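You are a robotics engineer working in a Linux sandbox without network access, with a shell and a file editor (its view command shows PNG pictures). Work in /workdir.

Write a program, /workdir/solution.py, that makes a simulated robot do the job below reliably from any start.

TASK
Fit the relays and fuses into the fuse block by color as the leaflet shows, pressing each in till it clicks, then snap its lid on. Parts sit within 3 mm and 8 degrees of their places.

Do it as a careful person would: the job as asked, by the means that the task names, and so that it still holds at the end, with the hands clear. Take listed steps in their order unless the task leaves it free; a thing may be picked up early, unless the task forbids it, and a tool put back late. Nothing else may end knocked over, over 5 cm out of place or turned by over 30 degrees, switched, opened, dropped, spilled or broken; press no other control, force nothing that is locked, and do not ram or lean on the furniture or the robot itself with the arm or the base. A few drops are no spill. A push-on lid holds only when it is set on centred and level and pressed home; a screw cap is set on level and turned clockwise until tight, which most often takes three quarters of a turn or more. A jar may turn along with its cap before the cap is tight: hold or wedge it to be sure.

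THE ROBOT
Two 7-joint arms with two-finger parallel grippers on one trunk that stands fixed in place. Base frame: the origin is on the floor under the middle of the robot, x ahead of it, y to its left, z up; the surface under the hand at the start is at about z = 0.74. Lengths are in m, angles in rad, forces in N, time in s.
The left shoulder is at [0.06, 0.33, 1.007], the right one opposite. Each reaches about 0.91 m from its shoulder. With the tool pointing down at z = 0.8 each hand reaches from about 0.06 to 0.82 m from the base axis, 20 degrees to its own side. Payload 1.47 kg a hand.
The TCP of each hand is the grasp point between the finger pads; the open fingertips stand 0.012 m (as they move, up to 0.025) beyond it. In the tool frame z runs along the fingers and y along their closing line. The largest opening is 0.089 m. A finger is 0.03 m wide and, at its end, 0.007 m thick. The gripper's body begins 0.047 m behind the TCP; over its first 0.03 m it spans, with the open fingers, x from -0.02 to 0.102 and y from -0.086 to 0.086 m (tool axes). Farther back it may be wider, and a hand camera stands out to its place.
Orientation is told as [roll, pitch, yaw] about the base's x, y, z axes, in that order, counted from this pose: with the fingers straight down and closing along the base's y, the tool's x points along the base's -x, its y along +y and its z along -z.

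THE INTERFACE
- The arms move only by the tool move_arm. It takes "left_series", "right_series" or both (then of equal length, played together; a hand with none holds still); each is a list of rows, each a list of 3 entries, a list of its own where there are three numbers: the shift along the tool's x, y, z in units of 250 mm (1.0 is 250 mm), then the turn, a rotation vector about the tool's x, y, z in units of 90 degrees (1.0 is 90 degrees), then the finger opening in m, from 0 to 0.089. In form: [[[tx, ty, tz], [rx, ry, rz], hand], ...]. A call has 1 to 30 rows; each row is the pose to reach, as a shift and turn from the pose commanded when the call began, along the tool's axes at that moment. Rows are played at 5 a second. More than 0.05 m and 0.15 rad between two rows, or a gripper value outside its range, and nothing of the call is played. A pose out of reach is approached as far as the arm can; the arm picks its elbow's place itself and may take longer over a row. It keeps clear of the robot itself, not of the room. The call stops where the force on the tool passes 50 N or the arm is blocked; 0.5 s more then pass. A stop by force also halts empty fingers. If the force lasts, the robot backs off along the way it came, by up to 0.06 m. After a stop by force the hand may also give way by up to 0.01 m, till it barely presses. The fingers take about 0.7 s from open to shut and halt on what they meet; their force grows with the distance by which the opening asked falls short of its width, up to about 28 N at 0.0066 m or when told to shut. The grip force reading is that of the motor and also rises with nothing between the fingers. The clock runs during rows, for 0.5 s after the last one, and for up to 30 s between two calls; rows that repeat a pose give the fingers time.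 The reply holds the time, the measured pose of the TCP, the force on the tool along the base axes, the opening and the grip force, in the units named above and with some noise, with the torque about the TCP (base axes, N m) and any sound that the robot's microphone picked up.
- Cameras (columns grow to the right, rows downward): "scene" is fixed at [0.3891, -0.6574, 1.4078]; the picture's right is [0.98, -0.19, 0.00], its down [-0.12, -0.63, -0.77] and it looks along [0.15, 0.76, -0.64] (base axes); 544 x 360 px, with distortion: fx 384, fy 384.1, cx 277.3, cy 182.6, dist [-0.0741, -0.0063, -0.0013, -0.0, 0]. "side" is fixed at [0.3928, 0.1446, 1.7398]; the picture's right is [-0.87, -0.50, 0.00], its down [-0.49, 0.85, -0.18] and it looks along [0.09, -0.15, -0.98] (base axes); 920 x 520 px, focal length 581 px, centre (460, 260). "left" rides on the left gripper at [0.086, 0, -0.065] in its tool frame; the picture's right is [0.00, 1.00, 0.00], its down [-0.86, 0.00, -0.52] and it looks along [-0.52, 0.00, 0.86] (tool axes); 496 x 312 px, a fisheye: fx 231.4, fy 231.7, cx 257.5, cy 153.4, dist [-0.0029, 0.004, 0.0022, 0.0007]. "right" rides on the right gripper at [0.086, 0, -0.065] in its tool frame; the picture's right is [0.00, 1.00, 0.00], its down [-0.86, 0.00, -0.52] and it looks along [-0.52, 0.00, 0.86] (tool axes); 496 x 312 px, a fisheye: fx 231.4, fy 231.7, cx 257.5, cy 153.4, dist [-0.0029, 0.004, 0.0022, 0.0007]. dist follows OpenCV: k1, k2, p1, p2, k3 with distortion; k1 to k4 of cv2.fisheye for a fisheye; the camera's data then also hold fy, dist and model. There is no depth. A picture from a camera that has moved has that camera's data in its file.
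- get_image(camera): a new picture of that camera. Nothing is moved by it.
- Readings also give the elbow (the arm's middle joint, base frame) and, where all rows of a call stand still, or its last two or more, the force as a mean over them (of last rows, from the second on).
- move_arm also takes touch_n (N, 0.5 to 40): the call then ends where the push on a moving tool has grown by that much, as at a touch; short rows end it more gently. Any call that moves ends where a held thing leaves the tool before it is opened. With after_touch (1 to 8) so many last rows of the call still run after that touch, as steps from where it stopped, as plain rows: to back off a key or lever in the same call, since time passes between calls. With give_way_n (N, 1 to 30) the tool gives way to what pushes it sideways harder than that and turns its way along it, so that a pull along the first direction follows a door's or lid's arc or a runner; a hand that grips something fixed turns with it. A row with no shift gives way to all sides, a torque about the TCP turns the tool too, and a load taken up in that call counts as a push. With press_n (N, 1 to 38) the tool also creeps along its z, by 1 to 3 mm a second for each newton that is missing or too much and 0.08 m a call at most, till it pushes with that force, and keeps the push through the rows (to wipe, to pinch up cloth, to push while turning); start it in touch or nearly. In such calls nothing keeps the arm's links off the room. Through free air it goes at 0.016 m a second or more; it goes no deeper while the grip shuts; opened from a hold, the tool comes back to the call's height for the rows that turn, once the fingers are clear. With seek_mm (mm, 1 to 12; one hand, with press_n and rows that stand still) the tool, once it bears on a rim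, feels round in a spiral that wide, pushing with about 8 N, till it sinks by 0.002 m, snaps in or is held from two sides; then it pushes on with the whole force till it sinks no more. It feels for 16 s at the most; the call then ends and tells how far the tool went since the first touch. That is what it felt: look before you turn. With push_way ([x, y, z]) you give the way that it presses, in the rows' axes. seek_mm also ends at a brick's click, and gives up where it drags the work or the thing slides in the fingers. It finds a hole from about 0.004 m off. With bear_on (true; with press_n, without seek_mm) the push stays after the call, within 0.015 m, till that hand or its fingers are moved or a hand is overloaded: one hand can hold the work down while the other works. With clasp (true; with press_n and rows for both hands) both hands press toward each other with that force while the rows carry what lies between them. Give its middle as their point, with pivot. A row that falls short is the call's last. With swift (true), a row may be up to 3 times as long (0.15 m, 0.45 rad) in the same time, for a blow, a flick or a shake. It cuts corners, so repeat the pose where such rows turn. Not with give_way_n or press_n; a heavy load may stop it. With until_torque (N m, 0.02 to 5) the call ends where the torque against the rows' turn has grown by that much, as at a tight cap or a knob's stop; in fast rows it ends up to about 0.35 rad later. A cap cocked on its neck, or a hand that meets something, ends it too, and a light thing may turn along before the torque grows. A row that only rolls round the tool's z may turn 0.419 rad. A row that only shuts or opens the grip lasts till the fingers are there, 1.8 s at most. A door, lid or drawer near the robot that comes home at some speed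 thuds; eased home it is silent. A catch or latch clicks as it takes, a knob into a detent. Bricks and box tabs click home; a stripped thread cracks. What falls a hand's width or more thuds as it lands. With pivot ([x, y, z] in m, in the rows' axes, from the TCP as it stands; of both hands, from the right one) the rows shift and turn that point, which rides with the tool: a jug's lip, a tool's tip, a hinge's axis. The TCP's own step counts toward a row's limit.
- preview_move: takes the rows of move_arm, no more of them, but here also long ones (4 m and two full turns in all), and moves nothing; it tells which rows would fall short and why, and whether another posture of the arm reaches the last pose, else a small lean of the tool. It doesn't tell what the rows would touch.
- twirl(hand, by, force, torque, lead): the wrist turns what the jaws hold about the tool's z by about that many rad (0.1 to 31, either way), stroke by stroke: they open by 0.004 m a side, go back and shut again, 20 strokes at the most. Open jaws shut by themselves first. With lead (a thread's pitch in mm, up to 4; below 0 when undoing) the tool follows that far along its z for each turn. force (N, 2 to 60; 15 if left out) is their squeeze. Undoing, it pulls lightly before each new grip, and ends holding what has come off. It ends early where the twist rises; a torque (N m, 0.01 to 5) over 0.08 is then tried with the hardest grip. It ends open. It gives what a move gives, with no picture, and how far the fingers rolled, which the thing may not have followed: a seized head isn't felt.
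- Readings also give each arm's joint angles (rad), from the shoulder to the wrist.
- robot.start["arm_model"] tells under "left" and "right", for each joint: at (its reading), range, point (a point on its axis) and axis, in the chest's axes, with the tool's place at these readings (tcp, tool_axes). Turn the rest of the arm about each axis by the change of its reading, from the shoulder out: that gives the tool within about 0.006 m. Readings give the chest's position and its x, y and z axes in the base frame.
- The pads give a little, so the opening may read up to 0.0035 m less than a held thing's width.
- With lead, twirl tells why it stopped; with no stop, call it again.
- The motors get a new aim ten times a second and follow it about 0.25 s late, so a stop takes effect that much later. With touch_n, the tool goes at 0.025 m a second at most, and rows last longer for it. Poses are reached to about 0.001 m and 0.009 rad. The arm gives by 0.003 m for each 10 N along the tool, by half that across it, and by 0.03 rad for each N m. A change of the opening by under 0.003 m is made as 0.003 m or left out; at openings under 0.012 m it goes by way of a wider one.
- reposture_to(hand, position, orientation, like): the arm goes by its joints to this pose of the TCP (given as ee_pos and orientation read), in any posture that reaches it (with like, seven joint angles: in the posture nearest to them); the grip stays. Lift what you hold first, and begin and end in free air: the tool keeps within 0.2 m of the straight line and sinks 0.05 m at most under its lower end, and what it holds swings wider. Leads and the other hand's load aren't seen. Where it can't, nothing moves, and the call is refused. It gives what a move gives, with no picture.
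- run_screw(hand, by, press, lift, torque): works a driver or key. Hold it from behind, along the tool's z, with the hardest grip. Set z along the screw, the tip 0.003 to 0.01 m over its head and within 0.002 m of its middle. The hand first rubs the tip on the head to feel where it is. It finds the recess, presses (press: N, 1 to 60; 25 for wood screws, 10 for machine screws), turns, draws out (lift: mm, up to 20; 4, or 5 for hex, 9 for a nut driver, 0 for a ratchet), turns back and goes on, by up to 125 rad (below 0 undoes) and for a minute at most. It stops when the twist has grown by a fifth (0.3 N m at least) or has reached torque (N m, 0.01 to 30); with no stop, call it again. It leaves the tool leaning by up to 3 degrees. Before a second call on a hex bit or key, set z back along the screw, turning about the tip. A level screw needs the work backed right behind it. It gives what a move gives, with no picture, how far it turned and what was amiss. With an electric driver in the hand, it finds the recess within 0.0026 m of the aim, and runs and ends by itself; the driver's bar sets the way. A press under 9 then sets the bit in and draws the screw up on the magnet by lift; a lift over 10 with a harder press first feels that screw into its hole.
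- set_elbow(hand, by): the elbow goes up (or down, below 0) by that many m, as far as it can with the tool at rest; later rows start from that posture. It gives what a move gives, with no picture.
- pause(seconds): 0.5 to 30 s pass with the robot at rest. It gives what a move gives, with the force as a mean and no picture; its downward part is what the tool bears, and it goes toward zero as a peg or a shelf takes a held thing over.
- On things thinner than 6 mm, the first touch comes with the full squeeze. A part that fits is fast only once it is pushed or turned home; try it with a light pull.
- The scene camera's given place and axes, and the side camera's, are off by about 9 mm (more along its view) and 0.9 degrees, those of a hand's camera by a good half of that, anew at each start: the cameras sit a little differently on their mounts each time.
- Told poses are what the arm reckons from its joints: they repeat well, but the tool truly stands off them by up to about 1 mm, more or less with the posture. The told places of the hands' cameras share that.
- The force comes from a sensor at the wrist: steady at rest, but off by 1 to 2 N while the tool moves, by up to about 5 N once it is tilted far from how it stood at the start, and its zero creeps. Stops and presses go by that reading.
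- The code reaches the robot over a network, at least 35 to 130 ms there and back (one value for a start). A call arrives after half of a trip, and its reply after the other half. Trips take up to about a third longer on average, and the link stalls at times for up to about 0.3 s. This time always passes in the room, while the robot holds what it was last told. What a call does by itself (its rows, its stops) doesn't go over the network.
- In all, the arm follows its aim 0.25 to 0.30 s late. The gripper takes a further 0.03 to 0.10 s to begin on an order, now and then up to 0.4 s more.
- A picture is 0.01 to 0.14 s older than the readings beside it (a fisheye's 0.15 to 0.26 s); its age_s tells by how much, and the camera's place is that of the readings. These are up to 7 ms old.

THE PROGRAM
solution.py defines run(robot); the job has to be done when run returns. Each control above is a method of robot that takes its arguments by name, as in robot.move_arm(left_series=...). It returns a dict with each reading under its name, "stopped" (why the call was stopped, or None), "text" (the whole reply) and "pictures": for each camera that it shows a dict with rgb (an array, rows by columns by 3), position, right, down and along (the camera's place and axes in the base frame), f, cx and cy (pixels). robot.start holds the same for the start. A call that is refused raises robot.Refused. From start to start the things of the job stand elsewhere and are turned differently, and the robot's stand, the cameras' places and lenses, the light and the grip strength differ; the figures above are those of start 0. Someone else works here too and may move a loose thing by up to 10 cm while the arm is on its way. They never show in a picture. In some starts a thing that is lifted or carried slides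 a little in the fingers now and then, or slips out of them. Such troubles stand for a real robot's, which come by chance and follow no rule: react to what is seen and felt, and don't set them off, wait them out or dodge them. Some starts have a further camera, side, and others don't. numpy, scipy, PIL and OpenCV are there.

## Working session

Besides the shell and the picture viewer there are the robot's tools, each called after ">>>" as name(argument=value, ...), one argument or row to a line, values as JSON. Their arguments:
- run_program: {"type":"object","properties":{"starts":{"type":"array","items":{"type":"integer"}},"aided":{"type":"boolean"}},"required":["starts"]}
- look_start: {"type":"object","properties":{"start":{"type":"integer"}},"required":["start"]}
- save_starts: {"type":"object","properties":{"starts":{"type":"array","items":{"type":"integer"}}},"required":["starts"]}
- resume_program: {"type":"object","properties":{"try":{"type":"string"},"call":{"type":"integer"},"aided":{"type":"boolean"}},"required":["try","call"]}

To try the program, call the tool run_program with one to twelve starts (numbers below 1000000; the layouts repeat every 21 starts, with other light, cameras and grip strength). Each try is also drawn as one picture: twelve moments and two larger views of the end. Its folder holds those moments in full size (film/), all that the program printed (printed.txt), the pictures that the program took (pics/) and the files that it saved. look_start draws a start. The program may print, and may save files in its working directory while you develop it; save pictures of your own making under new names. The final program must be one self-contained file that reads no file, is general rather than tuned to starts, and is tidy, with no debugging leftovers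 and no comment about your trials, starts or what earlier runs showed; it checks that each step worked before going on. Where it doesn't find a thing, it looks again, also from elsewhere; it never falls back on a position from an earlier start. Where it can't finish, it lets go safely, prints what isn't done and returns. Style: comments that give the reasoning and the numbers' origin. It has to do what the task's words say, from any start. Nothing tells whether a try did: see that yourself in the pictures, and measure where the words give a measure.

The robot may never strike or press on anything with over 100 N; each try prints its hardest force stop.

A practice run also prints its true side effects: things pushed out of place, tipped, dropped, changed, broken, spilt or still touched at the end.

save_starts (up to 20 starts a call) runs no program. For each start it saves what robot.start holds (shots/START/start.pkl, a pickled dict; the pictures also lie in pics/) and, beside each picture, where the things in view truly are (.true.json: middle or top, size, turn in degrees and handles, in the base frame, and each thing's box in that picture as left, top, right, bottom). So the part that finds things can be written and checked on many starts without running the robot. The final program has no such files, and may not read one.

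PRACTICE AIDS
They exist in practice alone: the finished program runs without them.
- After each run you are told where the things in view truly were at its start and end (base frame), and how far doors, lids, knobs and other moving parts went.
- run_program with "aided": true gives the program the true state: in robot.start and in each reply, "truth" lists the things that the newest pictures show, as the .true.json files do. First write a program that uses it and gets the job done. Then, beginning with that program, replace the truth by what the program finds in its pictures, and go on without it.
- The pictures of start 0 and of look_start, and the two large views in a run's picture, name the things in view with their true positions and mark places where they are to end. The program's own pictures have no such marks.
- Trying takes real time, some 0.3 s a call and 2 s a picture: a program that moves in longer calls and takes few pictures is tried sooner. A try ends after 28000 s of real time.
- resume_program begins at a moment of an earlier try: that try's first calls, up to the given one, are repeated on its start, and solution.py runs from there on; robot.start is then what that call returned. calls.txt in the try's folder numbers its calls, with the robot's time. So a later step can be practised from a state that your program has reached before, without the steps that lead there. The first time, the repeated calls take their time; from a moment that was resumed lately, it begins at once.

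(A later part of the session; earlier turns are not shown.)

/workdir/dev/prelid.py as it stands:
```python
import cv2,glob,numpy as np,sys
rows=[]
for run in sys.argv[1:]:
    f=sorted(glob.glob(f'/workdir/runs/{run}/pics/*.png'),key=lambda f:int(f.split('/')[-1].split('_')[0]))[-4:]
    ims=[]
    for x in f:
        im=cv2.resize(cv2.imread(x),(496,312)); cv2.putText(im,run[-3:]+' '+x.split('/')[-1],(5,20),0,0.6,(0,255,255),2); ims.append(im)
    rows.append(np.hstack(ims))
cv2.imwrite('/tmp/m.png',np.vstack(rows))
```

View /tmp/m.png

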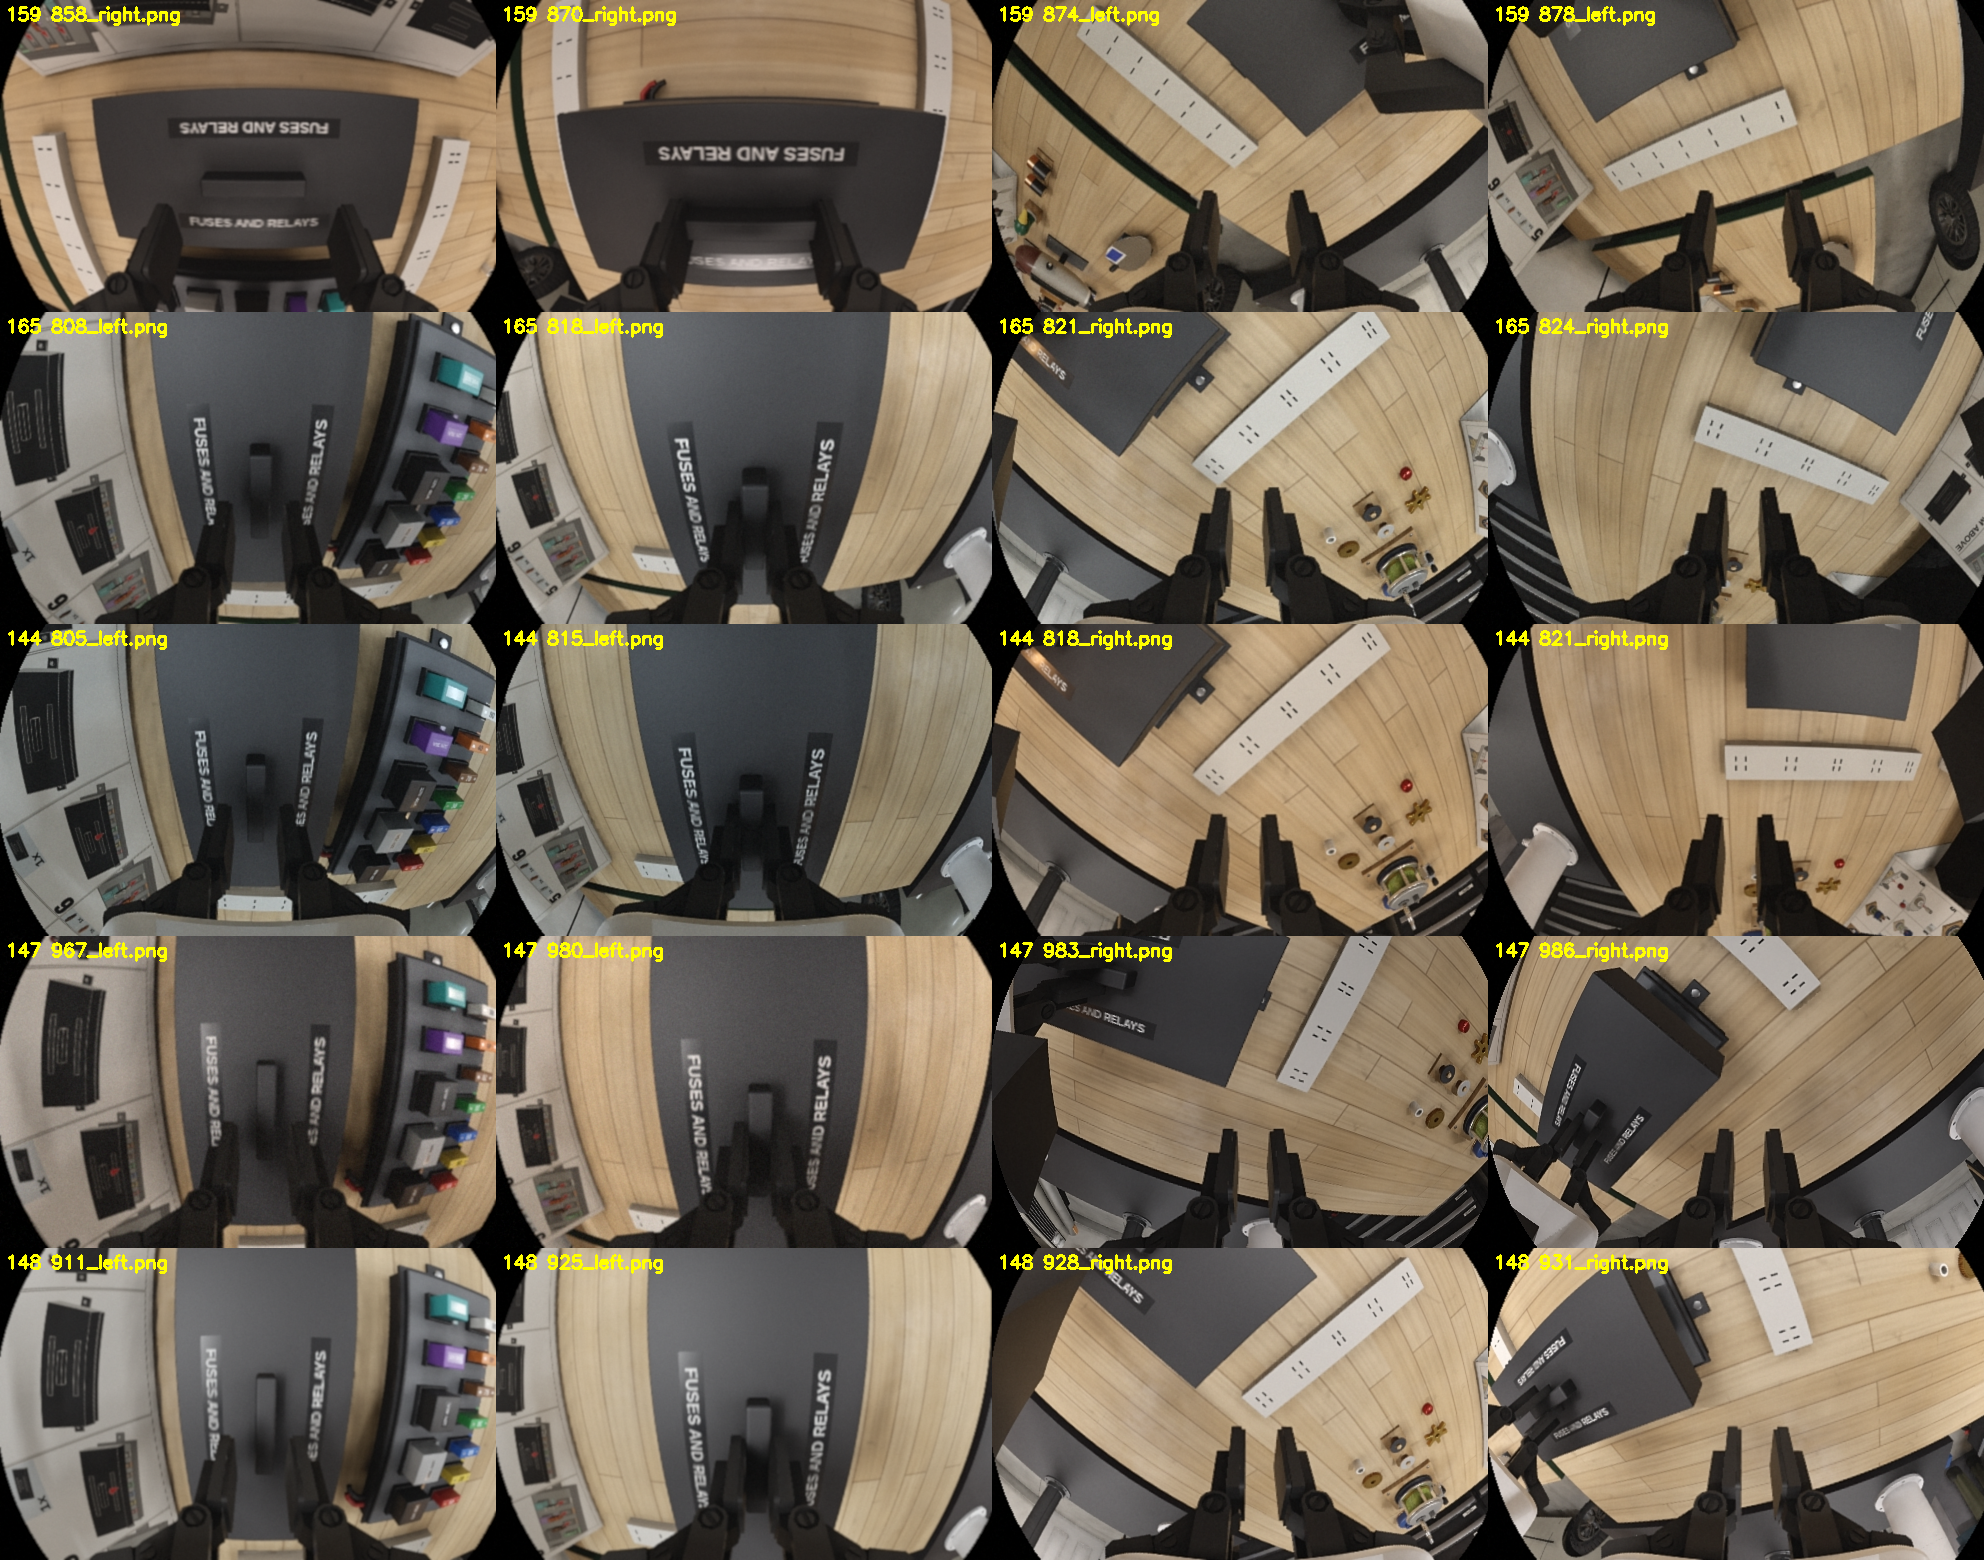

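>>> run_program(
  starts=[166,167,168,169,170,171,172,173],
)

```text
start 166: the program ran to its end; ended at 1333 s after 825 calls; force stops 0; side effects: none; picture: runs/045_start166/film.png
truly, at the start (base frame, m): red fuse middle [0.664, 0.056, 0.744], turned -179.0 degrees; yellow fuse middle [0.525, 0.303, 0.744], turned 5.0 degrees; blue fuse middle [0.663, 0.287, 0.744], turned 41.0 degrees; green fuse middle [0.634, 0.184, 0.744], turned 111.0 degrees; brown fuse middle [0.42, 0.131, 0.744], turned -48.0 degrees; orange fuse middle [0.643, 0.235, 0.762], turned 0.0 degrees; white fuse middle [0.753, 0.181, 0.744], turned 50.0 degrees; black relay middle [0.613, -0.231, 0.754], turned 154.0 degrees; grey relay middle [0.479, -0.03, 0.754], turned 56.0 degrees; black relay middle [0.415, -0.107, 0.754], turned 127.0 degrees; purple relay middle [0.77, -0.133, 0.748], turned -46.0 degrees; teal relay middle [0.657, -0.103, 0.748], turned 1.0 degrees; fuse block lid middle [0.754, 0.027, 0.767], turned -89.0 degrees; decoy wing middle [0.516, 0.6, 0.759], turned -180.0 degrees
truly, at the end (base frame, m): red fuse middle [0.561, 0.114, 0.775], turned 90.0 degrees; yellow fuse middle [0.561, 0.086, 0.775], turned 90.0 degrees; blue fuse middle [0.561, 0.058, 0.775], turned 90.0 degrees; green fuse middle [0.561, 0.03, 0.775], turned -90.0 degrees; brown fuse middle [0.561, 0.002, 0.776], turned 90.0 degrees; orange fuse middle [0.561, -0.026, 0.775], turned 90.0 degrees; white fuse middle [0.561, -0.054, 0.775], turned -90.0 degrees; black relay middle [0.615, 0.02, 0.777], turned -90.0 degrees; grey relay middle [0.615, 0.066, 0.777], turned -90.0 degrees; black relay middle [0.615, 0.112, 0.777], turned -90.0 degrees; purple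 relay middle [0.615, -0.022, 0.777], turned -90.0 degrees; teal relay middle [0.615, -0.058, 0.777], turned -90.0 degrees; fuse block lid middle [0.59, 0.03, 0.791], turned -90.0 degrees; main gear middle [0.553, -0.465, 0.744], turned -90.0 degrees; spacer sleeve middle [0.553, -0.39, 0.751], turned -90.0 degrees; decoy wing middle [0.516, 0.6, 0.759], turned -180.0 degrees
yellow part: the fingers got no proper hold
All parts are fitted and the lid is snapped on.

start 167: the program ran to its end; ended at 1350 s after 837 calls; force stops 0; side effects: none; picture: runs/045_start167/film.png
truly, at the start (base frame, m): red fuse middle [0.668, 0.245, 0.744], turned 97.0 degrees; yellow fuse middle [0.523, 0.118, 0.748], turned 90.0 degrees; blue fuse middle [0.652, 0.107, 0.744], turned 40.0 degrees; green fuse middle [0.551, 0.141, 0.744], turned 154.0 degrees; brown fuse middle [0.349, 0.053, 0.744], turned 153.0 degrees; orange fuse middle [0.565, 0.235, 0.744], turned -14.0 degrees; white fuse middle [0.722, 0.113, 0.744], turned -39.0 degrees; black relay middle [0.622, -0.353, 0.754], turned 176.0 degrees; grey relay middle [0.535, -0.225, 0.764], turned 0.0 degrees; black relay middle [0.565, -0.283, 0.754], turned 0.0 degrees; purple relay middle [0.704, -0.343, 0.748], turned -164.0 degrees; teal relay middle [0.6, -0.164, 0.748], turned 23.0 degrees; fuse block lid middle [0.706, -0.057, 0.767], turned -86.0 degrees; spacer sleeve middle [0.503, -0.44, 0.751], turned -90.0 degrees; decoy wing middle [0.466, 0.55, 0.759], turned 180.0 degrees; carbon drag washer middle [0.58, -0.443, 0.761], turned -90.0 degrees
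truly, at the end (base frame, m): red fuse middle [0.511, 0.064, 0.775], turned 90.0 degrees; yellow fuse middle [0.511, 0.036, 0.775], turned 90.0 degrees; blue fuse middle [0.511, 0.008, 0.775], turned 90.0 degrees; green fuse middle [0.511, -0.02, 0.775], turned -90.0 degrees; brown fuse middle [0.511, -0.048, 0.775], turned 90.0 degrees; orange fuse middle [0.511, -0.076, 0.775], turned -90.0 degrees; white fuse middle [0.511, -0.104, 0.775], turned 90.0 degrees; black relay middle [0.565, -0.03, 0.777], turned -90.0 degrees; grey relay middle [0.565, 0.016, 0.777], turned -90.0 degrees; black relay middle [0.565, 0.062, 0.777], turned -90.0 degrees; purple relay middle [0.565, -0.072, 0.777], turned -90.0 degrees; teal relay middle [0.565, -0.108, 0.777], turned -90.0 degrees; fuse block lid middle [0.54, -0.02, 0.791], turned -90.0 degrees; decoy wing middle [0.466, 0.55, 0.759], turned 180.0 degrees; spacer sleeve middle [0.503, -0.44, 0.751], turned -90.0 degrees; main gear middle [0.503, -0.515, 0.744], turned -90.0 degrees
red part: the fingers got no proper hold
All parts are fitted and the lid is snapped on.

start 168: the program ran to its end; ended at 1120 s after 712 calls; force stops 0; side effects: none; picture: runs/045_start168/film.png
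truly, at the start (base frame, m): red fuse middle [0.633, 0.235, 0.762], turned 0.0 degrees; yellow fuse middle [0.455, 0.097, 0.744], turned 133.0 degrees; blue fuse middle [0.647, 0.313, 0.744], turned 99.0 degrees; green fuse middle [0.553, 0.235, 0.762], turned 0.0 degrees; brown fuse middle [0.332, 0.065, 0.744], turned 141.0 degrees; orange fuse middle [0.611, 0.163, 0.744], turned 48.0 degrees; white fuse middle [0.728, 0.181, 0.744], turned -176.0 degrees; black relay middle [0.672, -0.282, 0.754], turned -45.0 degrees; grey relay middle [0.577, -0.294, 0.754], turned -8.0 degrees; black relay middle [0.506, -0.249, 0.754], turned -10.0 degrees; purple relay middle [0.735, -0.245, 0.748], turned 6.0 degrees; teal relay middle [0.449, -0.035, 0.748], turned -111.0 degrees; fuse block lid middle [0.7, 0.03, 0.767], turned -90.0 degrees
truly, at the end (base frame, m): red fuse middle [0.511, 0.114, 0.775], turned 90.0 degrees; yellow fuse middle [0.511, 0.086, 0.775], turned -90.0 degrees; blue fuse middle [0.511, 0.058, 0.775], turned 90.0 degrees; green fuse middle [0.511, 0.03, 0.775], turned 90.0 degrees; brown fuse middle [0.511, 0.002, 0.775], turned -90.0 degrees; orange fuse middle [0.511, -0.026, 0.775], turned 90.0 degrees; white fuse middle [0.511, -0.054, 0.775], turned 90.0 degrees; black relay middle [0.565, 0.02, 0.777], turned -90.0 degrees; grey relay middle [0.565, 0.066, 0.777], turned -90.0 degrees; black relay middle [0.565, 0.112, 0.777], turned -90.0 degrees; purple relay middle [0.565, -0.022, 0.777], turned -90.0 degrees; teal relay middle [0.565, -0.058, 0.777], turned -90.0 degrees; fuse block lid middle [0.54, 0.03, 0.791], turned -90.0 degrees; main gear middle [0.503, -0.465, 0.744], turned -90.0 degrees; spacer sleeve middle [0.503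, -0.39, 0.751], turned -90.0 degrees; decoy wing middle [0.466, 0.6, 0.759], turned 180.0 degrees
All parts are fitted and the lid is snapped on.

start 169: the program ran to its end; ended at 1442 s after 918 calls; force stops 0; side effects: none; picture: runs/045_start169/film.png
truly, at the start (base frame, m): red fuse middle [0.697, 0.196, 0.744], turned 168.0 degrees; yellow fuse middle [0.404, 0.098, 0.744], turned 19.0 degrees; blue fuse middle [0.755, 0.189, 0.744], turned 65.0 degrees; green fuse middle [0.524, 0.164, 0.748], turned 151.0 degrees; brown fuse middle [0.312, 0.131, 0.744], turned -169.0 degrees; orange fuse middle [0.613, 0.127, 0.744], turned -62.0 degrees; white fuse middle [0.639, 0.188, 0.744], turned -102.0 degrees; black relay middle [0.612, -0.275, 0.754], turned 87.0 degrees; grey relay middle [0.47, -0.249, 0.754], turned -162.0 degrees; black relay middle [0.343, -0.165, 0.754], turned 43.0 degrees; purple relay middle [0.757, -0.263, 0.748], turned 2.0 degrees; teal relay middle [0.633, -0.211, 0.748], turned 6.0 degrees; fuse block lid middle [0.7, 0.03, 0.767], turned -90.0 degrees; spacer sleeve middle [0.503, -0.39, 0.751], turned -90.0 degrees
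truly, at the end (base frame, m): red fuse middle [0.511, 0.114, 0.775], turned 90.0 degrees; yellow fuse middle [0.511, 0.086, 0.775], turned 90.0 degrees; blue fuse middle [0.511, 0.058, 0.775], turned 90.0 degrees; green fuse middle [0.511, 0.03, 0.775], turned -90.0 degrees; brown fuse middle [0.511, 0.002, 0.776], turned 90.0 degrees; orange fuse middle [0.511, -0.026, 0.776], turned -90.0 degrees; white fuse middle [0.511, -0.054, 0.775], turned 90.0 degrees; black relay middle [0.565, 0.02, 0.777], turned -90.0 degrees; grey relay middle [0.565, 0.066, 0.777], turned 90.0 degrees; black relay middle [0.565, 0.112, 0.777], turned -90.0 degrees; purple relay middle [0.565, -0.022, 0.777], turned 90.0 degrees; teal relay middle [0.565, -0.058, 0.777], turned 90.0 degrees; fuse block lid middle [0.54, 0.03, 0.791], turned -90.0 degrees; spacer sleeve middle [0.503, -0.39, 0.751], turned -90.0 degrees; main gear middle [0.503, -0.465, 0.744], turned -90.0 degrees; decoy wing middle [0.466, 0.6, 0.759], turned -180.0 degrees
All parts are fitted and the lid is snapped on.

start 170: the program ran to its end; ended at 1425 s after 886 calls; force stops 0; side effects: none; picture: runs/045_start170/film.png
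truly, at the start (base frame, m): red fuse middle [0.617, 0.141, 0.744], turned 132.0 degrees; yellow fuse middle [0.412, 0.053, 0.744], turned -37.0 degrees; blue fuse middle [0.775, 0.206, 0.744], turned 141.0 degrees; green fuse middle [0.533, 0.136, 0.744], turned -98.0 degrees; brown fuse middle [0.319, 0.049, 0.744], turned -61.0 degrees; orange fuse middle [0.594, 0.119, 0.744], turned -141.0 degrees; white fuse middle [0.726, 0.142, 0.744], turned 174.0 degrees; black relay middle [0.622, -0.174, 0.754], turned 130.0 degrees; grey relay middle [0.482, -0.295, 0.754], turned 172.0 degrees; black relay middle [0.413, -0.175, 0.754], turned -85.0 degrees; purple relay middle [0.727, -0.166, 0.748], turned -64.0 degrees; teal relay middle [0.472, -0.174, 0.748], turned 146.0 degrees; fuse block lid middle [0.7, -0.02, 0.767], turned -90.0 degrees; spacer sleeve middle [0.503, -0.44, 0.751], turned -90.0 degrees; carbon drag washer middle [0.58, -0.443, 0.761], turned -90.0 degrees
truly, at the end (base frame, m): red fuse middle [0.511, 0.064, 0.776], turned 90.0 degrees; yellow fuse middle [0.511, 0.036, 0.775], turned 90.0 degrees; blue fuse middle [0.511, 0.008, 0.775], turned -90.0 degrees; green fuse middle [0.511, -0.02, 0.775], turned 90.0 degrees; brown fuse middle [0.511, -0.048, 0.775], turned 90.0 degrees; orange fuse middle [0.511, -0.076, 0.775], turned -90.0 degrees; white fuse middle [0.511, -0.104, 0.775], turned 90.0 degrees; black relay middle [0.565, -0.03, 0.777], turned -90.0 degrees; black relay middle [0.565, 0.062, 0.777], turned -90.0 degrees; purple relay middle [0.565, -0.072, 0.777], turned -90.0 degrees; teal relay middle [0.565, -0.108, 0.777], turned -90.0 degrees; fuse block lid middle [0.54, -0.02, 0.791], turned -90.0 degrees; spacer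 sleeve middle [0.503, -0.44, 0.751], turned -90.0 degrees; decoy wing middle [0.466, 0.55, 0.759], turned 180.0 degrees; main gear middle [0.503, -0.515, 0.744], turned -90.0 degrees; carbon drag washer middle [0.58, -0.443, 0.761], turned -90.0 degrees
white part: the left hand was stopped on its way: stopped in row 9 (left hand): the held thing left the tool; the commanded pose is now the measured one
All parts are fitted and the lid is snapped on.

start 171: the program ran to its end; ended at 1500 s after 935 calls; force stops 0; side effects: none; picture: runs/045_start171/film.png
truly, at the start (base frame, m): red fuse middle [0.52, 0.206, 0.744], turned 139.0 degrees; yellow fuse middle [0.341, 0.034, 0.744], turned -171.0 degrees; blue fuse middle [0.727, 0.082, 0.744], turned 8.0 degrees; green fuse middle [0.486, 0.091, 0.744], turned 171.0 degrees; brown fuse middle [0.425, -0.084, 0.744], turned -41.0 degrees; orange fuse middle [0.604, 0.082, 0.744], turned -134.0 degrees; white fuse middle [0.676, 0.18, 0.744], turned -79.0 degrees; black relay middle [0.597, -0.356, 0.754], turned -100.0 degrees; grey relay middle [0.568, -0.233, 0.754], turned -43.0 degrees; black relay middle [0.369, -0.234, 0.754], turned 75.0 degrees; purple relay middle [0.665, -0.351, 0.748], turned -29.0 degrees; teal relay middle [0.654, -0.238, 0.748], turned -2.0 degrees; fuse block lid middle [0.68, -0.08, 0.767], turned -85.0 degrees; decoy wing middle [0.466, 0.5, 0.759], turned -180.0 degrees; spacer sleeve middle [0.503, -0.49, 0.751], turned -90.0 degrees; carbon drag washer middle [0.58, -0.493, 0.761], turned -90.0 degrees
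truly, at the end (base frame, m): red fuse middle [0.511, 0.014, 0.775], turned 90.0 degrees; yellow fuse middle [0.511, -0.014, 0.775], turned 90.0 degrees; blue fuse middle [0.511, -0.042, 0.775], turned 90.0 degrees; green fuse middle [0.511, -0.07, 0.775], turned 90.0 degrees; brown fuse middle [0.511, -0.098, 0.775], turned -90.0 degrees; orange fuse middle [0.511, -0.126, 0.775], turned -90.0 degrees; white fuse middle [0.511, -0.154, 0.775], turned 90.0 degrees; black relay middle [0.565, -0.08, 0.777], turned -90.0 degrees; grey relay middle [0.565, -0.034, 0.777], turned -90.0 degrees; black relay middle [0.565, 0.012, 0.777], turned -90.0 degrees; purple relay middle [0.565, -0.122, 0.777], turned -90.0 degrees; teal relay middle [0.565, -0.158, 0.777], turned 90.0 degrees; fuse block lid middle [0.54, -0.07, 0.791], turned -90.0 degrees; decoy wing middle [0.466, 0.5, 0.759], turned -180.0 degrees; spacer sleeve middle [0.503, -0.49, 0.751], turned -90.0 degrees; main gear middle [0.503, -0.565, 0.744], turned -90.0 degrees
yellow part: the right hand was stopped on its way: stopped in row 7 (left hand): the held thing left the tool; the commanded pose is now the measured one
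red part: it has slid in the fingers
All parts are fitted and the lid is snapped on.

start 172: the program ran to its end; ended at 1395 s after 875 calls; force stops 0; side effects: none; picture: runs/045_start172/film.png
truly, at the start (base frame, m): red fuse middle [0.63, 0.291, 0.744], turned 102.0 degrees; yellow fuse middle [0.373, 0.077, 0.744], turned 13.0 degrees; blue fuse middle [0.744, 0.226, 0.744], turned 82.0 degrees; green fuse middle [0.544, 0.16, 0.751], turned 99.0 degrees; brown fuse middle [0.403, 0.133, 0.744], turned 100.0 degrees; orange fuse middle [0.596, 0.179, 0.744], turned 50.0 degrees; white fuse middle [0.707, 0.295, 0.744], turned 82.0 degrees; black relay middle [0.666, -0.22, 0.754], turned 160.0 degrees; grey relay middle [0.614, -0.29, 0.754], turned -126.0 degrees; black relay middle [0.418, -0.216, 0.754], turned 34.0 degrees; purple relay middle [0.809, -0.228, 0.748], turned -82.0 degrees; teal relay middle [0.683, -0.107, 0.748], turned -7.0 degrees; fuse block lid middle [0.698, 0.048, 0.767], turned -88.0 degrees; spacer sleeve middle [0.503, -0.39, 0.751], turned -90.0 degrees; carbon drag washer middle [0.58, -0.393, 0.761], turned -90.0 degrees; decoy wing middle [0.466, 0.6, 0.759], turned 180.0 degrees
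truly, at the end (base frame, m): red fuse middle [0.511, 0.114, 0.775], turned 90.0 degrees; yellow fuse middle [0.511, 0.086, 0.775], turned 90.0 degrees; blue fuse middle [0.511, 0.058, 0.775], turned -90.0 degrees; green fuse middle [0.511, 0.03, 0.775], turned -90.0 degrees; brown fuse middle [0.511, 0.002, 0.775], turned 90.0 degrees; orange fuse middle [0.511, -0.026, 0.775], turned -90.0 degrees; white fuse middle [0.511, -0.054, 0.775], turned 90.0 degrees; black relay middle [0.565, 0.02, 0.777], turned -90.0 degrees; grey relay middle [0.565, 0.066, 0.777], turned -90.0 degrees; black relay middle [0.565, 0.112, 0.777], turned -90.0 degrees; purple relay middle [0.565, -0.022, 0.777], turned -90.0 degrees; teal relay middle [0.565, -0.058, 0.777], turned -90.0 degrees; fuse block lid middle [0.54, 0.03, 0.791], turned -90.0 degrees; main gear middle [0.503, -0.465, 0.744], turned -90.0 degrees; spacer sleeve middle [0.503, -0.39, 0.751], turned -90.0 degrees; decoy wing middle [0.466, 0.6, 0.759], turned 180.0 degrees
green part: it slipped out of the left hand
lid: it slipped out of the left hand
All parts are fitted and the lid is snapped on.

start 173: the program ran to its end; ended at 1218 s after 774 calls; force stops 0; side effects: none; picture: runs/045_start173/film.png
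truly, at the start (base frame, m): red fuse middle [0.683, 0.201, 0.744], turned 137.0 degrees; yellow fuse middle [0.404, 0.099, 0.744], turned 85.0 degrees; blue fuse middle [0.756, 0.093, 0.744], turned -132.0 degrees; green fuse middle [0.447, -0.04, 0.744], turned 35.0 degrees; brown fuse middle [0.409, 0.169, 0.744], turned 162.0 degrees; orange fuse middle [0.546, 0.21, 0.744], turned 88.0 degrees; white fuse middle [0.788, 0.18, 0.744], turned 93.0 degrees; black relay middle [0.651, -0.275, 0.764], turned 0.0 degrees; grey relay middle [0.535, -0.275, 0.764], turned 0.0 degrees; black relay middle [0.396, -0.11, 0.754], turned 23.0 degrees; purple relay middle [0.739, -0.222, 0.748], turned 54.0 degrees; teal relay middle [0.599, -0.222, 0.748], turned 49.0 degrees; fuse block lid middle [0.669, -0.063, 0.767], turned -90.0 degrees
truly, at the end (base frame, m): red fuse middle [0.511, 0.014, 0.775], turned 90.0 degrees; blue fuse middle [0.511, -0.042, 0.775], turned -90.0 degrees; green fuse middle [0.511, -0.07, 0.775], turned 90.0 degrees; orange fuse middle [0.511, -0.126, 0.775], turned 90.0 degrees; white fuse middle [0.511, -0.154, 0.776], turned 90.0 degrees; black relay middle [0.565, 0.012, 0.777], turned 90.0 degrees; grey relay middle [0.565, -0.034, 0.777], turned 90.0 degrees; black relay middle [0.565, -0.08, 0.777], turned -90.0 degrees; purple relay middle [0.565, -0.122, 0.777], turned -90.0 degrees; teal relay middle [0.565, -0.158, 0.777], turned 90.0 degrees; fuse block lid middle [0.54, -0.07, 0.791], turned -90.0 degrees; decoy wing middle [0.466, 0.5, 0.759], turned -180.0 degrees; spacer sleeve middle [0.503, -0.49, 0.751], turned -90.0 degrees; main gear middle [0.503, -0.565, 0.744], turned -90.0 degrees; carbon drag washer middle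 [0.58, -0.493, 0.761], turned -90.0 degrees; steel drag washer middle [0.58, -0.557, 0.761], turned -90.0 degrees
All parts are fitted and the lid is snapped on.
```

```bash
cd /workdir && python dev/prelid.py 045_start170 045_start173 045_start172; cmp solution.py dev/final_044.py && echo same
```

```text
same
```

View /tmp/m.png

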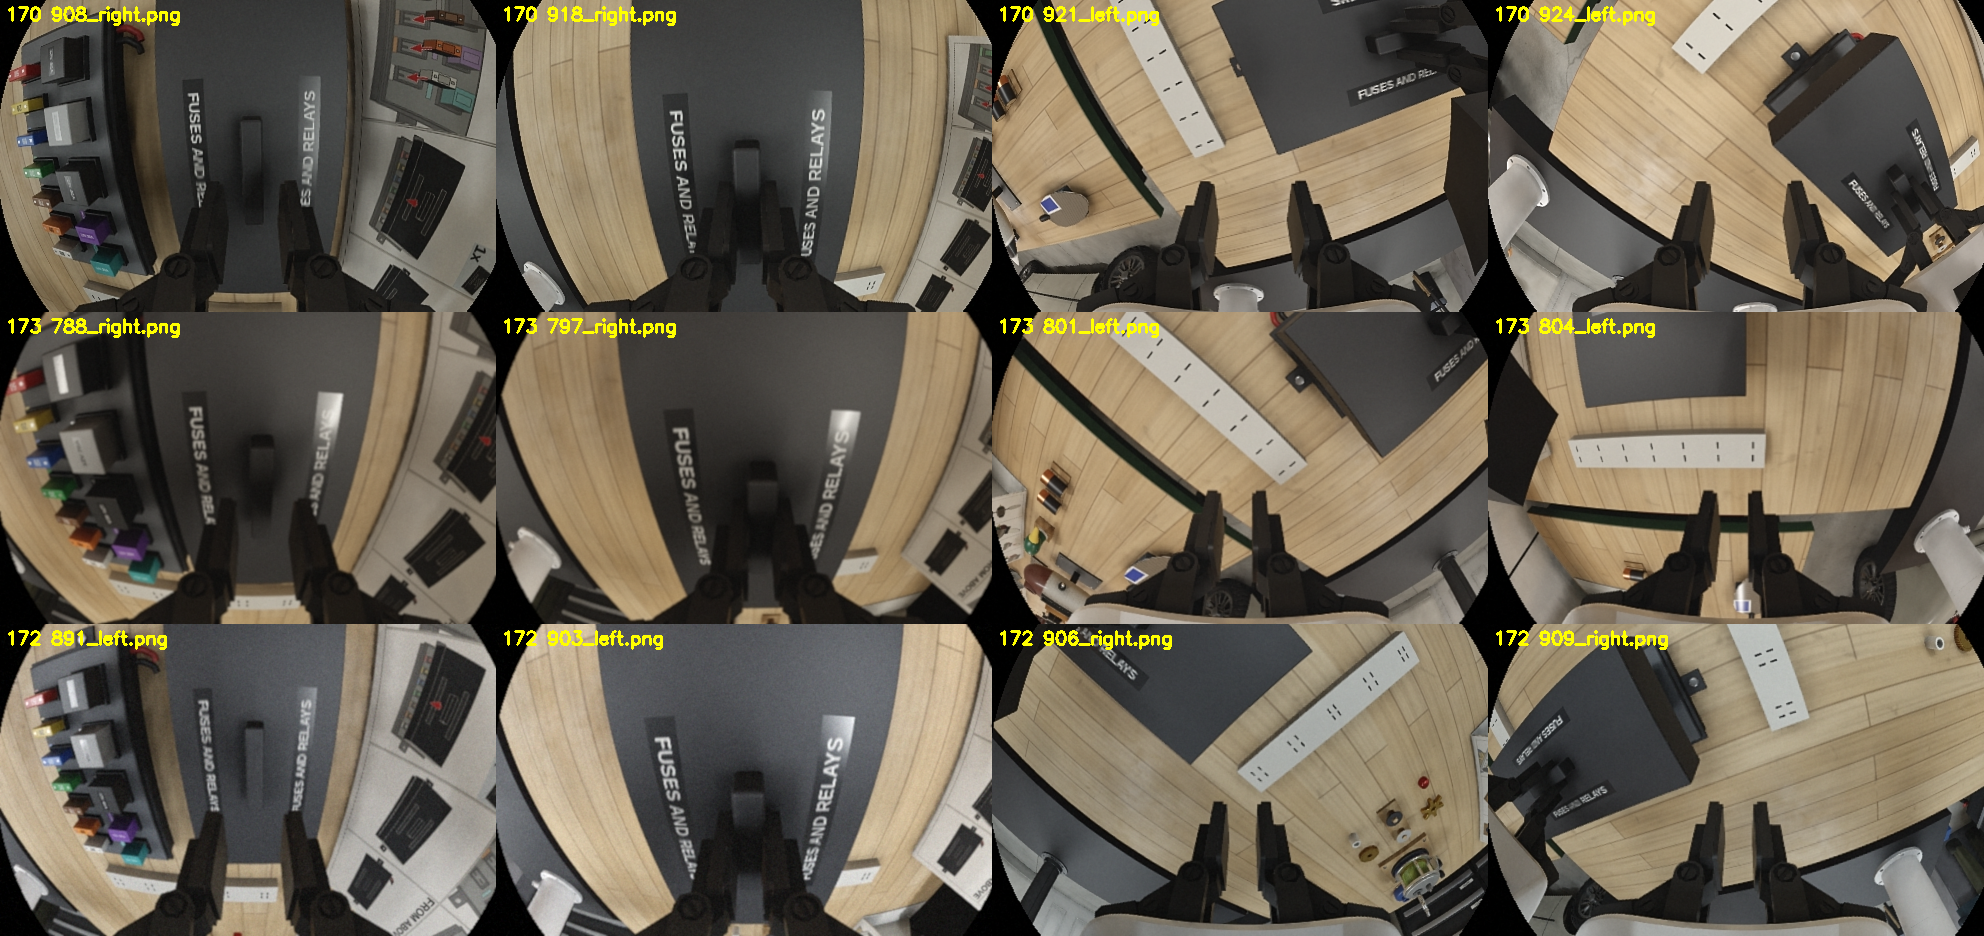

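View /workdir/runs/045_start172/film.png

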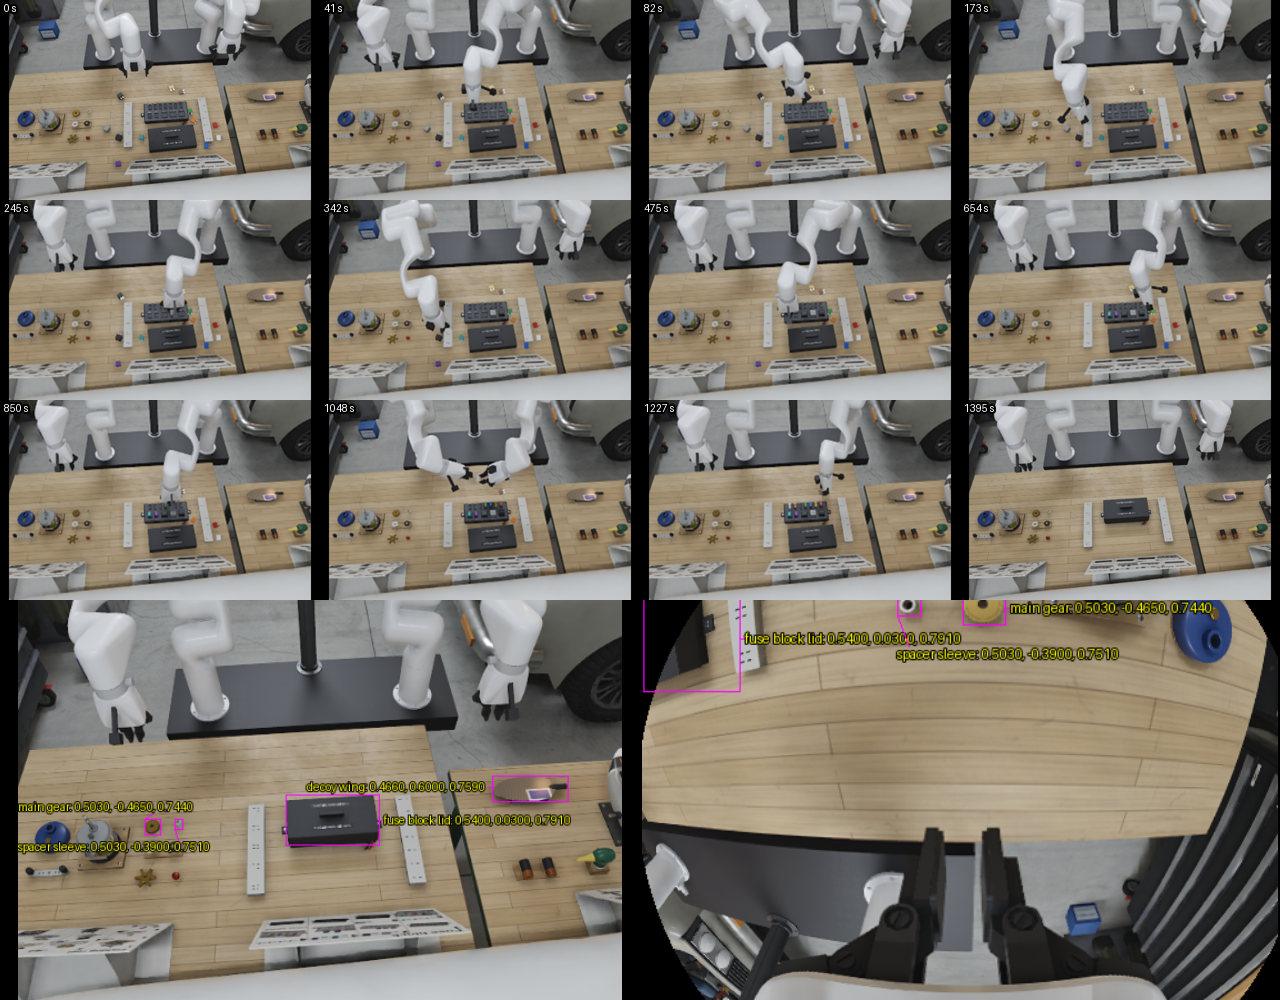

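>>> run_program(
  starts=[174,175,176,177,178],
)

```text
start 174: the program ran to its end; ended at 1055 s after 651 calls; force stops 0; side effects: none; picture: runs/046_start174/film.png
truly, at the start (base frame, m): red fuse middle [0.633, 0.185, 0.762], turned 0.0 degrees; yellow fuse middle [0.558, 0.251, 0.744], turned 90.0 degrees; blue fuse middle [0.73, 0.138, 0.744], turned -51.0 degrees; green fuse middle [0.46, -0.002, 0.744], turned 42.0 degrees; brown fuse middle [0.384, 0.18, 0.744], turned 103.0 degrees; orange fuse middle [0.609, 0.129, 0.744], turned 89.0 degrees; white fuse middle [0.696, 0.256, 0.744], turned 67.0 degrees; black relay middle [0.597, -0.282, 0.754], turned -115.0 degrees; grey relay middle [0.535, -0.225, 0.764], turned 0.0 degrees; black relay middle [0.532, -0.322, 0.754], turned 159.0 degrees; purple relay middle [0.685, -0.295, 0.748], turned 179.0 degrees; teal relay middle [0.619, -0.075, 0.748], turned -78.0 degrees; fuse block lid middle [0.7, -0.02, 0.767], turned -90.0 degrees; spacer sleeve middle [0.503, -0.44, 0.751], turned -90.0 degrees; carbon drag washer middle [0.58, -0.443, 0.761], turned -90.0 degrees
truly, at the end (base frame, m): red fuse middle [0.511, 0.064, 0.775], turned 90.0 degrees; yellow fuse middle [0.511, 0.036, 0.775], turned 90.0 degrees; blue fuse middle [0.511, 0.008, 0.775], turned 90.0 degrees; green fuse middle [0.511, -0.02, 0.776], turned -90.0 degrees; brown fuse middle [0.511, -0.048, 0.775], turned 90.0 degrees; orange fuse middle [0.511, -0.076, 0.775], turned 90.0 degrees; white fuse middle [0.511, -0.104, 0.775], turned 90.0 degrees; black relay middle [0.565, -0.03, 0.777], turned -90.0 degrees; grey relay middle [0.565, 0.016, 0.777], turned -90.0 degrees; black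 relay middle [0.565, 0.062, 0.777], turned -90.0 degrees; purple relay middle [0.565, -0.072, 0.777], turned -90.0 degrees; teal relay middle [0.619, -0.075, 0.748], turned -78.0 degrees; fuse block lid middle [0.7, -0.02, 0.767], turned -90.0 degrees; spacer sleeve middle [0.503, -0.44, 0.751], turned -90.0 degrees; main gear middle [0.503, -0.515, 0.744], turned -90.0 degrees; carbon drag washer middle [0.58, -0.443, 0.761], turned -90.0 degrees
teal part: the fingers can't get at it
teal part: the fingers can't get at it
teal part: the fingers can't get at it
teal part: the fingers can't get at it
teal part: the fingers can't get at it
teal part: the fingers can't get at it
teal part: the fingers can't get at it
teal part: the fingers can't get at it
green part: the fingers got no proper hold
teal part: the fingers can't get at it
teal part: the fingers can't get at it
teal part: the fingers can't get at it
teal part: the fingers can't get at it
Not done: the teal part is not fitted; the lid is not on

start 175: the program ran to its end; ended at 1435 s after 914 calls; force stops 0; side effects: none; picture: runs/046_start175/film.png
truly, at the start (base frame, m): red fuse middle [0.622, 0.16, 0.744], turned -136.0 degrees; yellow fuse middle [0.464, -0.01, 0.744], turned 148.0 degrees; blue fuse middle [0.744, 0.025, 0.744], turned -30.0 degrees; green fuse middle [0.594, 0.046, 0.744], turned 17.0 degrees; brown fuse middle [0.503, 0.124, 0.744], turned -13.0 degrees; orange fuse middle [0.677, 0.017, 0.744], turned -166.0 degrees; white fuse middle [0.768, 0.148, 0.744], turned 171.0 degrees; black relay middle [0.596, -0.411, 0.754], turned -170.0 degrees; grey relay middle [0.585, -0.325, 0.764], turned 0.0 degrees; black relay middle [0.476, -0.256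, 0.754], turned 62.0 degrees; purple relay middle [0.747, -0.408, 0.748], turned 23.0 degrees; teal relay middle [0.54, -0.252, 0.748], turned 132.0 degrees; fuse block lid middle [0.727, -0.161, 0.767], turned -93.0 degrees; decoy wing middle [0.516, 0.45, 0.759], turned -180.0 degrees
truly, at the end (base frame, m): red fuse middle [0.561, -0.036, 0.775], turned 90.0 degrees; yellow fuse middle [0.561, -0.064, 0.775], turned -90.0 degrees; blue fuse middle [0.561, -0.092, 0.776], turned -90.0 degrees; green fuse middle [0.561, -0.12, 0.775], turned 90.0 degrees; brown fuse middle [0.561, -0.148, 0.775], turned 90.0 degrees; orange fuse middle [0.561, -0.176, 0.775], turned 90.0 degrees; white fuse middle [0.561, -0.204, 0.775], turned 90.0 degrees; black relay middle [0.615, -0.13, 0.777], turned 90.0 degrees; grey relay middle [0.615, -0.084, 0.777], turned 90.0 degrees; black relay middle [0.615, -0.038, 0.777], turned -90.0 degrees; purple relay middle [0.615, -0.172, 0.777], turned 90.0 degrees; teal relay middle [0.615, -0.208, 0.777], turned 90.0 degrees; fuse block lid middle [0.59, -0.12, 0.791], turned -90.0 degrees; decoy wing middle [0.516, 0.45, 0.759], turned -180.0 degrees; spacer sleeve middle [0.553, -0.54, 0.751], turned -90.0 degrees; main gear middle [0.553, -0.615, 0.744], turned -90.0 degrees
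green part: the left hand was stopped on its way: stopped in row 6 (left hand): the held thing left the tool; the commanded pose is now the measured one
All parts are fitted and the lid is snapped on.

start 176: the program ran to its end; ended at 1358 s after 852 calls; force stops 0; side effects: none; picture: runs/046_start176/film.png
truly, at the start (base frame, m): red fuse middle [0.683, 0.085, 0.762], turned 0.0 degrees; yellow fuse middle [0.568, 0.193, 0.744], turned 123.0 degrees; blue fuse middle [0.797, 0.157, 0.744], turned 4.0 degrees; green fuse middle [0.451, 0.044, 0.744], turned -47.0 degrees; brown fuse middle [0.409, 0.144, 0.744], turned 16.0 degrees; orange fuse middle [0.634, 0.161, 0.744], turned 143.0 degrees; white fuse middle [0.732, 0.157, 0.744], turned 152.0 degrees; black relay middle [0.717, -0.264, 0.754], turned 0.0 degrees; grey relay middle [0.59, -0.263, 0.758], turned -102.0 degrees; black relay middle [0.414, -0.14, 0.754], turned 117.0 degrees; purple relay middle [0.783, -0.254, 0.748], turned -20.0 degrees; teal relay middle [0.66, -0.288, 0.748], turned -23.0 degrees; fuse block lid middle [0.738, -0.102, 0.767], turned -91.0 degrees; spacer sleeve middle [0.553, -0.54, 0.751], turned -90.0 degrees; decoy wing middle [0.516, 0.45, 0.759], turned 180.0 degrees; carbon drag washer middle [0.63, -0.543, 0.761], turned -90.0 degrees
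truly, at the end (base frame, m): red fuse middle [0.561, -0.036, 0.775], turned 90.0 degrees; yellow fuse middle [0.561, -0.064, 0.775], turned 90.0 degrees; blue fuse middle [0.561, -0.092, 0.775], turned 90.0 degrees; green fuse middle [0.561, -0.12, 0.775], turned 90.0 degrees; brown fuse middle [0.561, -0.148, 0.775], turned 90.0 degrees; orange fuse middle [0.561, -0.176, 0.775], turned -90.0 degrees; white fuse middle [0.561, -0.204, 0.775], turned 90.0 degrees; black relay middle [0.615, -0.13, 0.777], turned 90.0 degrees; grey relay middle [0.615, -0.084, 0.777], turned -90.0 degrees; black relay middle [0.615, -0.038, 0.777], turned -90.0 degrees; purple relay middle [0.615, -0.172, 0.777], turned 90.0 degrees; teal relay middle [0.615, -0.208, 0.777], turned 90.0 degrees; fuse block lid middle [0.59, -0.12, 0.791], turned -90.0 degrees; decoy wing middle [0.516, 0.45, 0.759], turned 180.0 degrees; spacer sleeve middle [0.553, -0.54, 0.751], turned -90.0 degrees; main gear middle [0.553, -0.615, 0.744], turned -90.0 degrees
orange part: it slipped out of the left hand
All parts are fitted and the lid is snapped on.

start 177: the program ran to its end; ended at 1309 s after 832 calls; force stops 0; side effects: none; picture: runs/046_start177/film.png
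truly, at the start (base frame, m): red fuse middle [0.597, 0.256, 0.744], turned 33.0 degrees; yellow fuse middle [0.372, 0.059, 0.744], turned -145.0 degrees; blue fuse middle [0.731, 0.141, 0.744], turned -117.0 degrees; green fuse middle [0.498, 0.121, 0.744], turned -114.0 degrees; brown fuse middle [0.404, 0.236, 0.744], turned -106.0 degrees; orange fuse middle [0.598, 0.119, 0.744], turned -72.0 degrees; white fuse middle [0.673, 0.185, 0.762], turned 0.0 degrees; black relay middle [0.614, -0.137, 0.754], turned 90.0 degrees; grey relay middle [0.565, -0.164, 0.754], turned -147.0 degrees; black relay middle [0.43, -0.013, 0.754], turned 96.0 degrees; purple relay middle [0.734, -0.17, 0.748], turned -12.0 degrees; teal relay middle [0.66, -0.307, 0.748], turned -24.0 degrees; fuse block lid middle [0.7, -0.02, 0.767], turned -90.0 degrees; spacer sleeve middle [0.503, -0.44, 0.751], turned -90.0 degrees; carbon drag washer middle [0.58, -0.443, 0.761], turned -90.0 degrees
truly, at the end (base frame, m): red fuse middle [0.511, 0.064, 0.775], turned 90.0 degrees; yellow fuse middle [0.511, 0.036, 0.776], turned 90.0 degrees; blue fuse middle [0.511, 0.008, 0.775], turned 90.0 degrees; green fuse middle [0.511, -0.02, 0.775], turned 90.0 degrees; brown fuse middle [0.511, -0.048, 0.775], turned 90.0 degrees; orange fuse middle [0.511, -0.076, 0.775], turned -90.0 degrees; white fuse middle [0.511, -0.104, 0.776], turned 90.0 degrees; black relay middle [0.565, -0.03, 0.777], turned -90.0 degrees; grey relay middle [0.565, 0.016, 0.777], turned -90.0 degrees; black relay middle [0.565, 0.062, 0.777], turned -90.0 degrees; purple relay middle [0.565, -0.072, 0.777], turned -90.0 degrees; teal relay middle [0.565, -0.108, 0.777], turned -90.0 degrees; fuse block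 lid middle [0.54, -0.02, 0.791], turned -90.0 degrees; decoy wing middle [0.466, 0.55, 0.759], turned -180.0 degrees; spacer sleeve middle [0.503, -0.44, 0.751], turned -90.0 degrees; main gear middle [0.503, -0.515, 0.744], turned -90.0 degrees
All parts are fitted and the lid is snapped on.

start 178: the program ran to its end; ended at 1419 s after 875 calls; force stops 0; side effects: none; picture: runs/046_start178/film.png
truly, at the start (base frame, m): red fuse middle [0.633, 0.285, 0.762], turned 0.0 degrees; yellow fuse middle [0.575, 0.355, 0.744], turned -129.0 degrees; blue fuse middle [0.75, 0.33, 0.744], turned -104.0 degrees; green fuse middle [0.477, 0.225, 0.744], turned -127.0 degrees; brown fuse middle [0.46, 0.327, 0.744], turned -165.0 degrees; orange fuse middle [0.593, 0.285, 0.762], turned 0.0 degrees; white fuse middle [0.707, 0.329, 0.744], turned -125.0 degrees; black relay middle [0.656, -0.059, 0.754], turned -135.0 degrees; grey relay middle [0.451, -0.003, 0.754], turned -153.0 degrees; black relay middle [0.371, 0.015, 0.754], turned 153.0 degrees; purple relay middle [0.825, -0.181, 0.748], turned 148.0 degrees; teal relay middle [0.639, -0.179, 0.748], turned 55.0 degrees; fuse block lid middle [0.691, 0.1, 0.767], turned -90.0 degrees; decoy wing middle [0.466, 0.65, 0.759], turned 180.0 degrees; decoy battery middle [0.713, 0.571, 0.757], turned 0.0 degrees; spacer sleeve middle [0.503, -0.34, 0.751], turned -90.0 degrees
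truly, at the end (base frame, m): red fuse middle [0.511, 0.164, 0.775], turned 90.0 degrees; yellow fuse middle [0.511, 0.136, 0.776], turned 90.0 degrees; blue fuse middle [0.511, 0.108, 0.776], turned 90.0 degrees; green fuse middle [0.511, 0.08, 0.775], turned -90.0 degrees; brown fuse middle [0.511, 0.052, 0.775], turned 90.0 degrees; orange fuse middle [0.511, 0.024, 0.775], turned 90.0 degrees; white fuse middle [0.511, -0.004, 0.775], turned 89.0 degrees; black relay middle [0.565, 0.07, 0.777], turned 90.0 degrees; grey relay middle [0.565, 0.116, 0.777], turned -90.0 degrees; black relay middle [0.565, 0.162, 0.777], turned 90.0 degrees; purple relay middle [0.565, 0.028, 0.777], turned -90.0 degrees; fuse block lid middle [0.54, 0.08, 0.791], turned -90.0 degrees; main gear middle [0.503, -0.415, 0.744], turned -90.0 degrees; spacer sleeve middle [0.503, -0.34, 0.751], turned -90.0 degrees; steel drag washer middle [0.58, -0.407, 0.761], turned -90.0 degrees; carbon drag washer middle [0.58, -0.343, 0.761], turned -90.0 degrees
All parts are fitted and the lid is snapped on.
```

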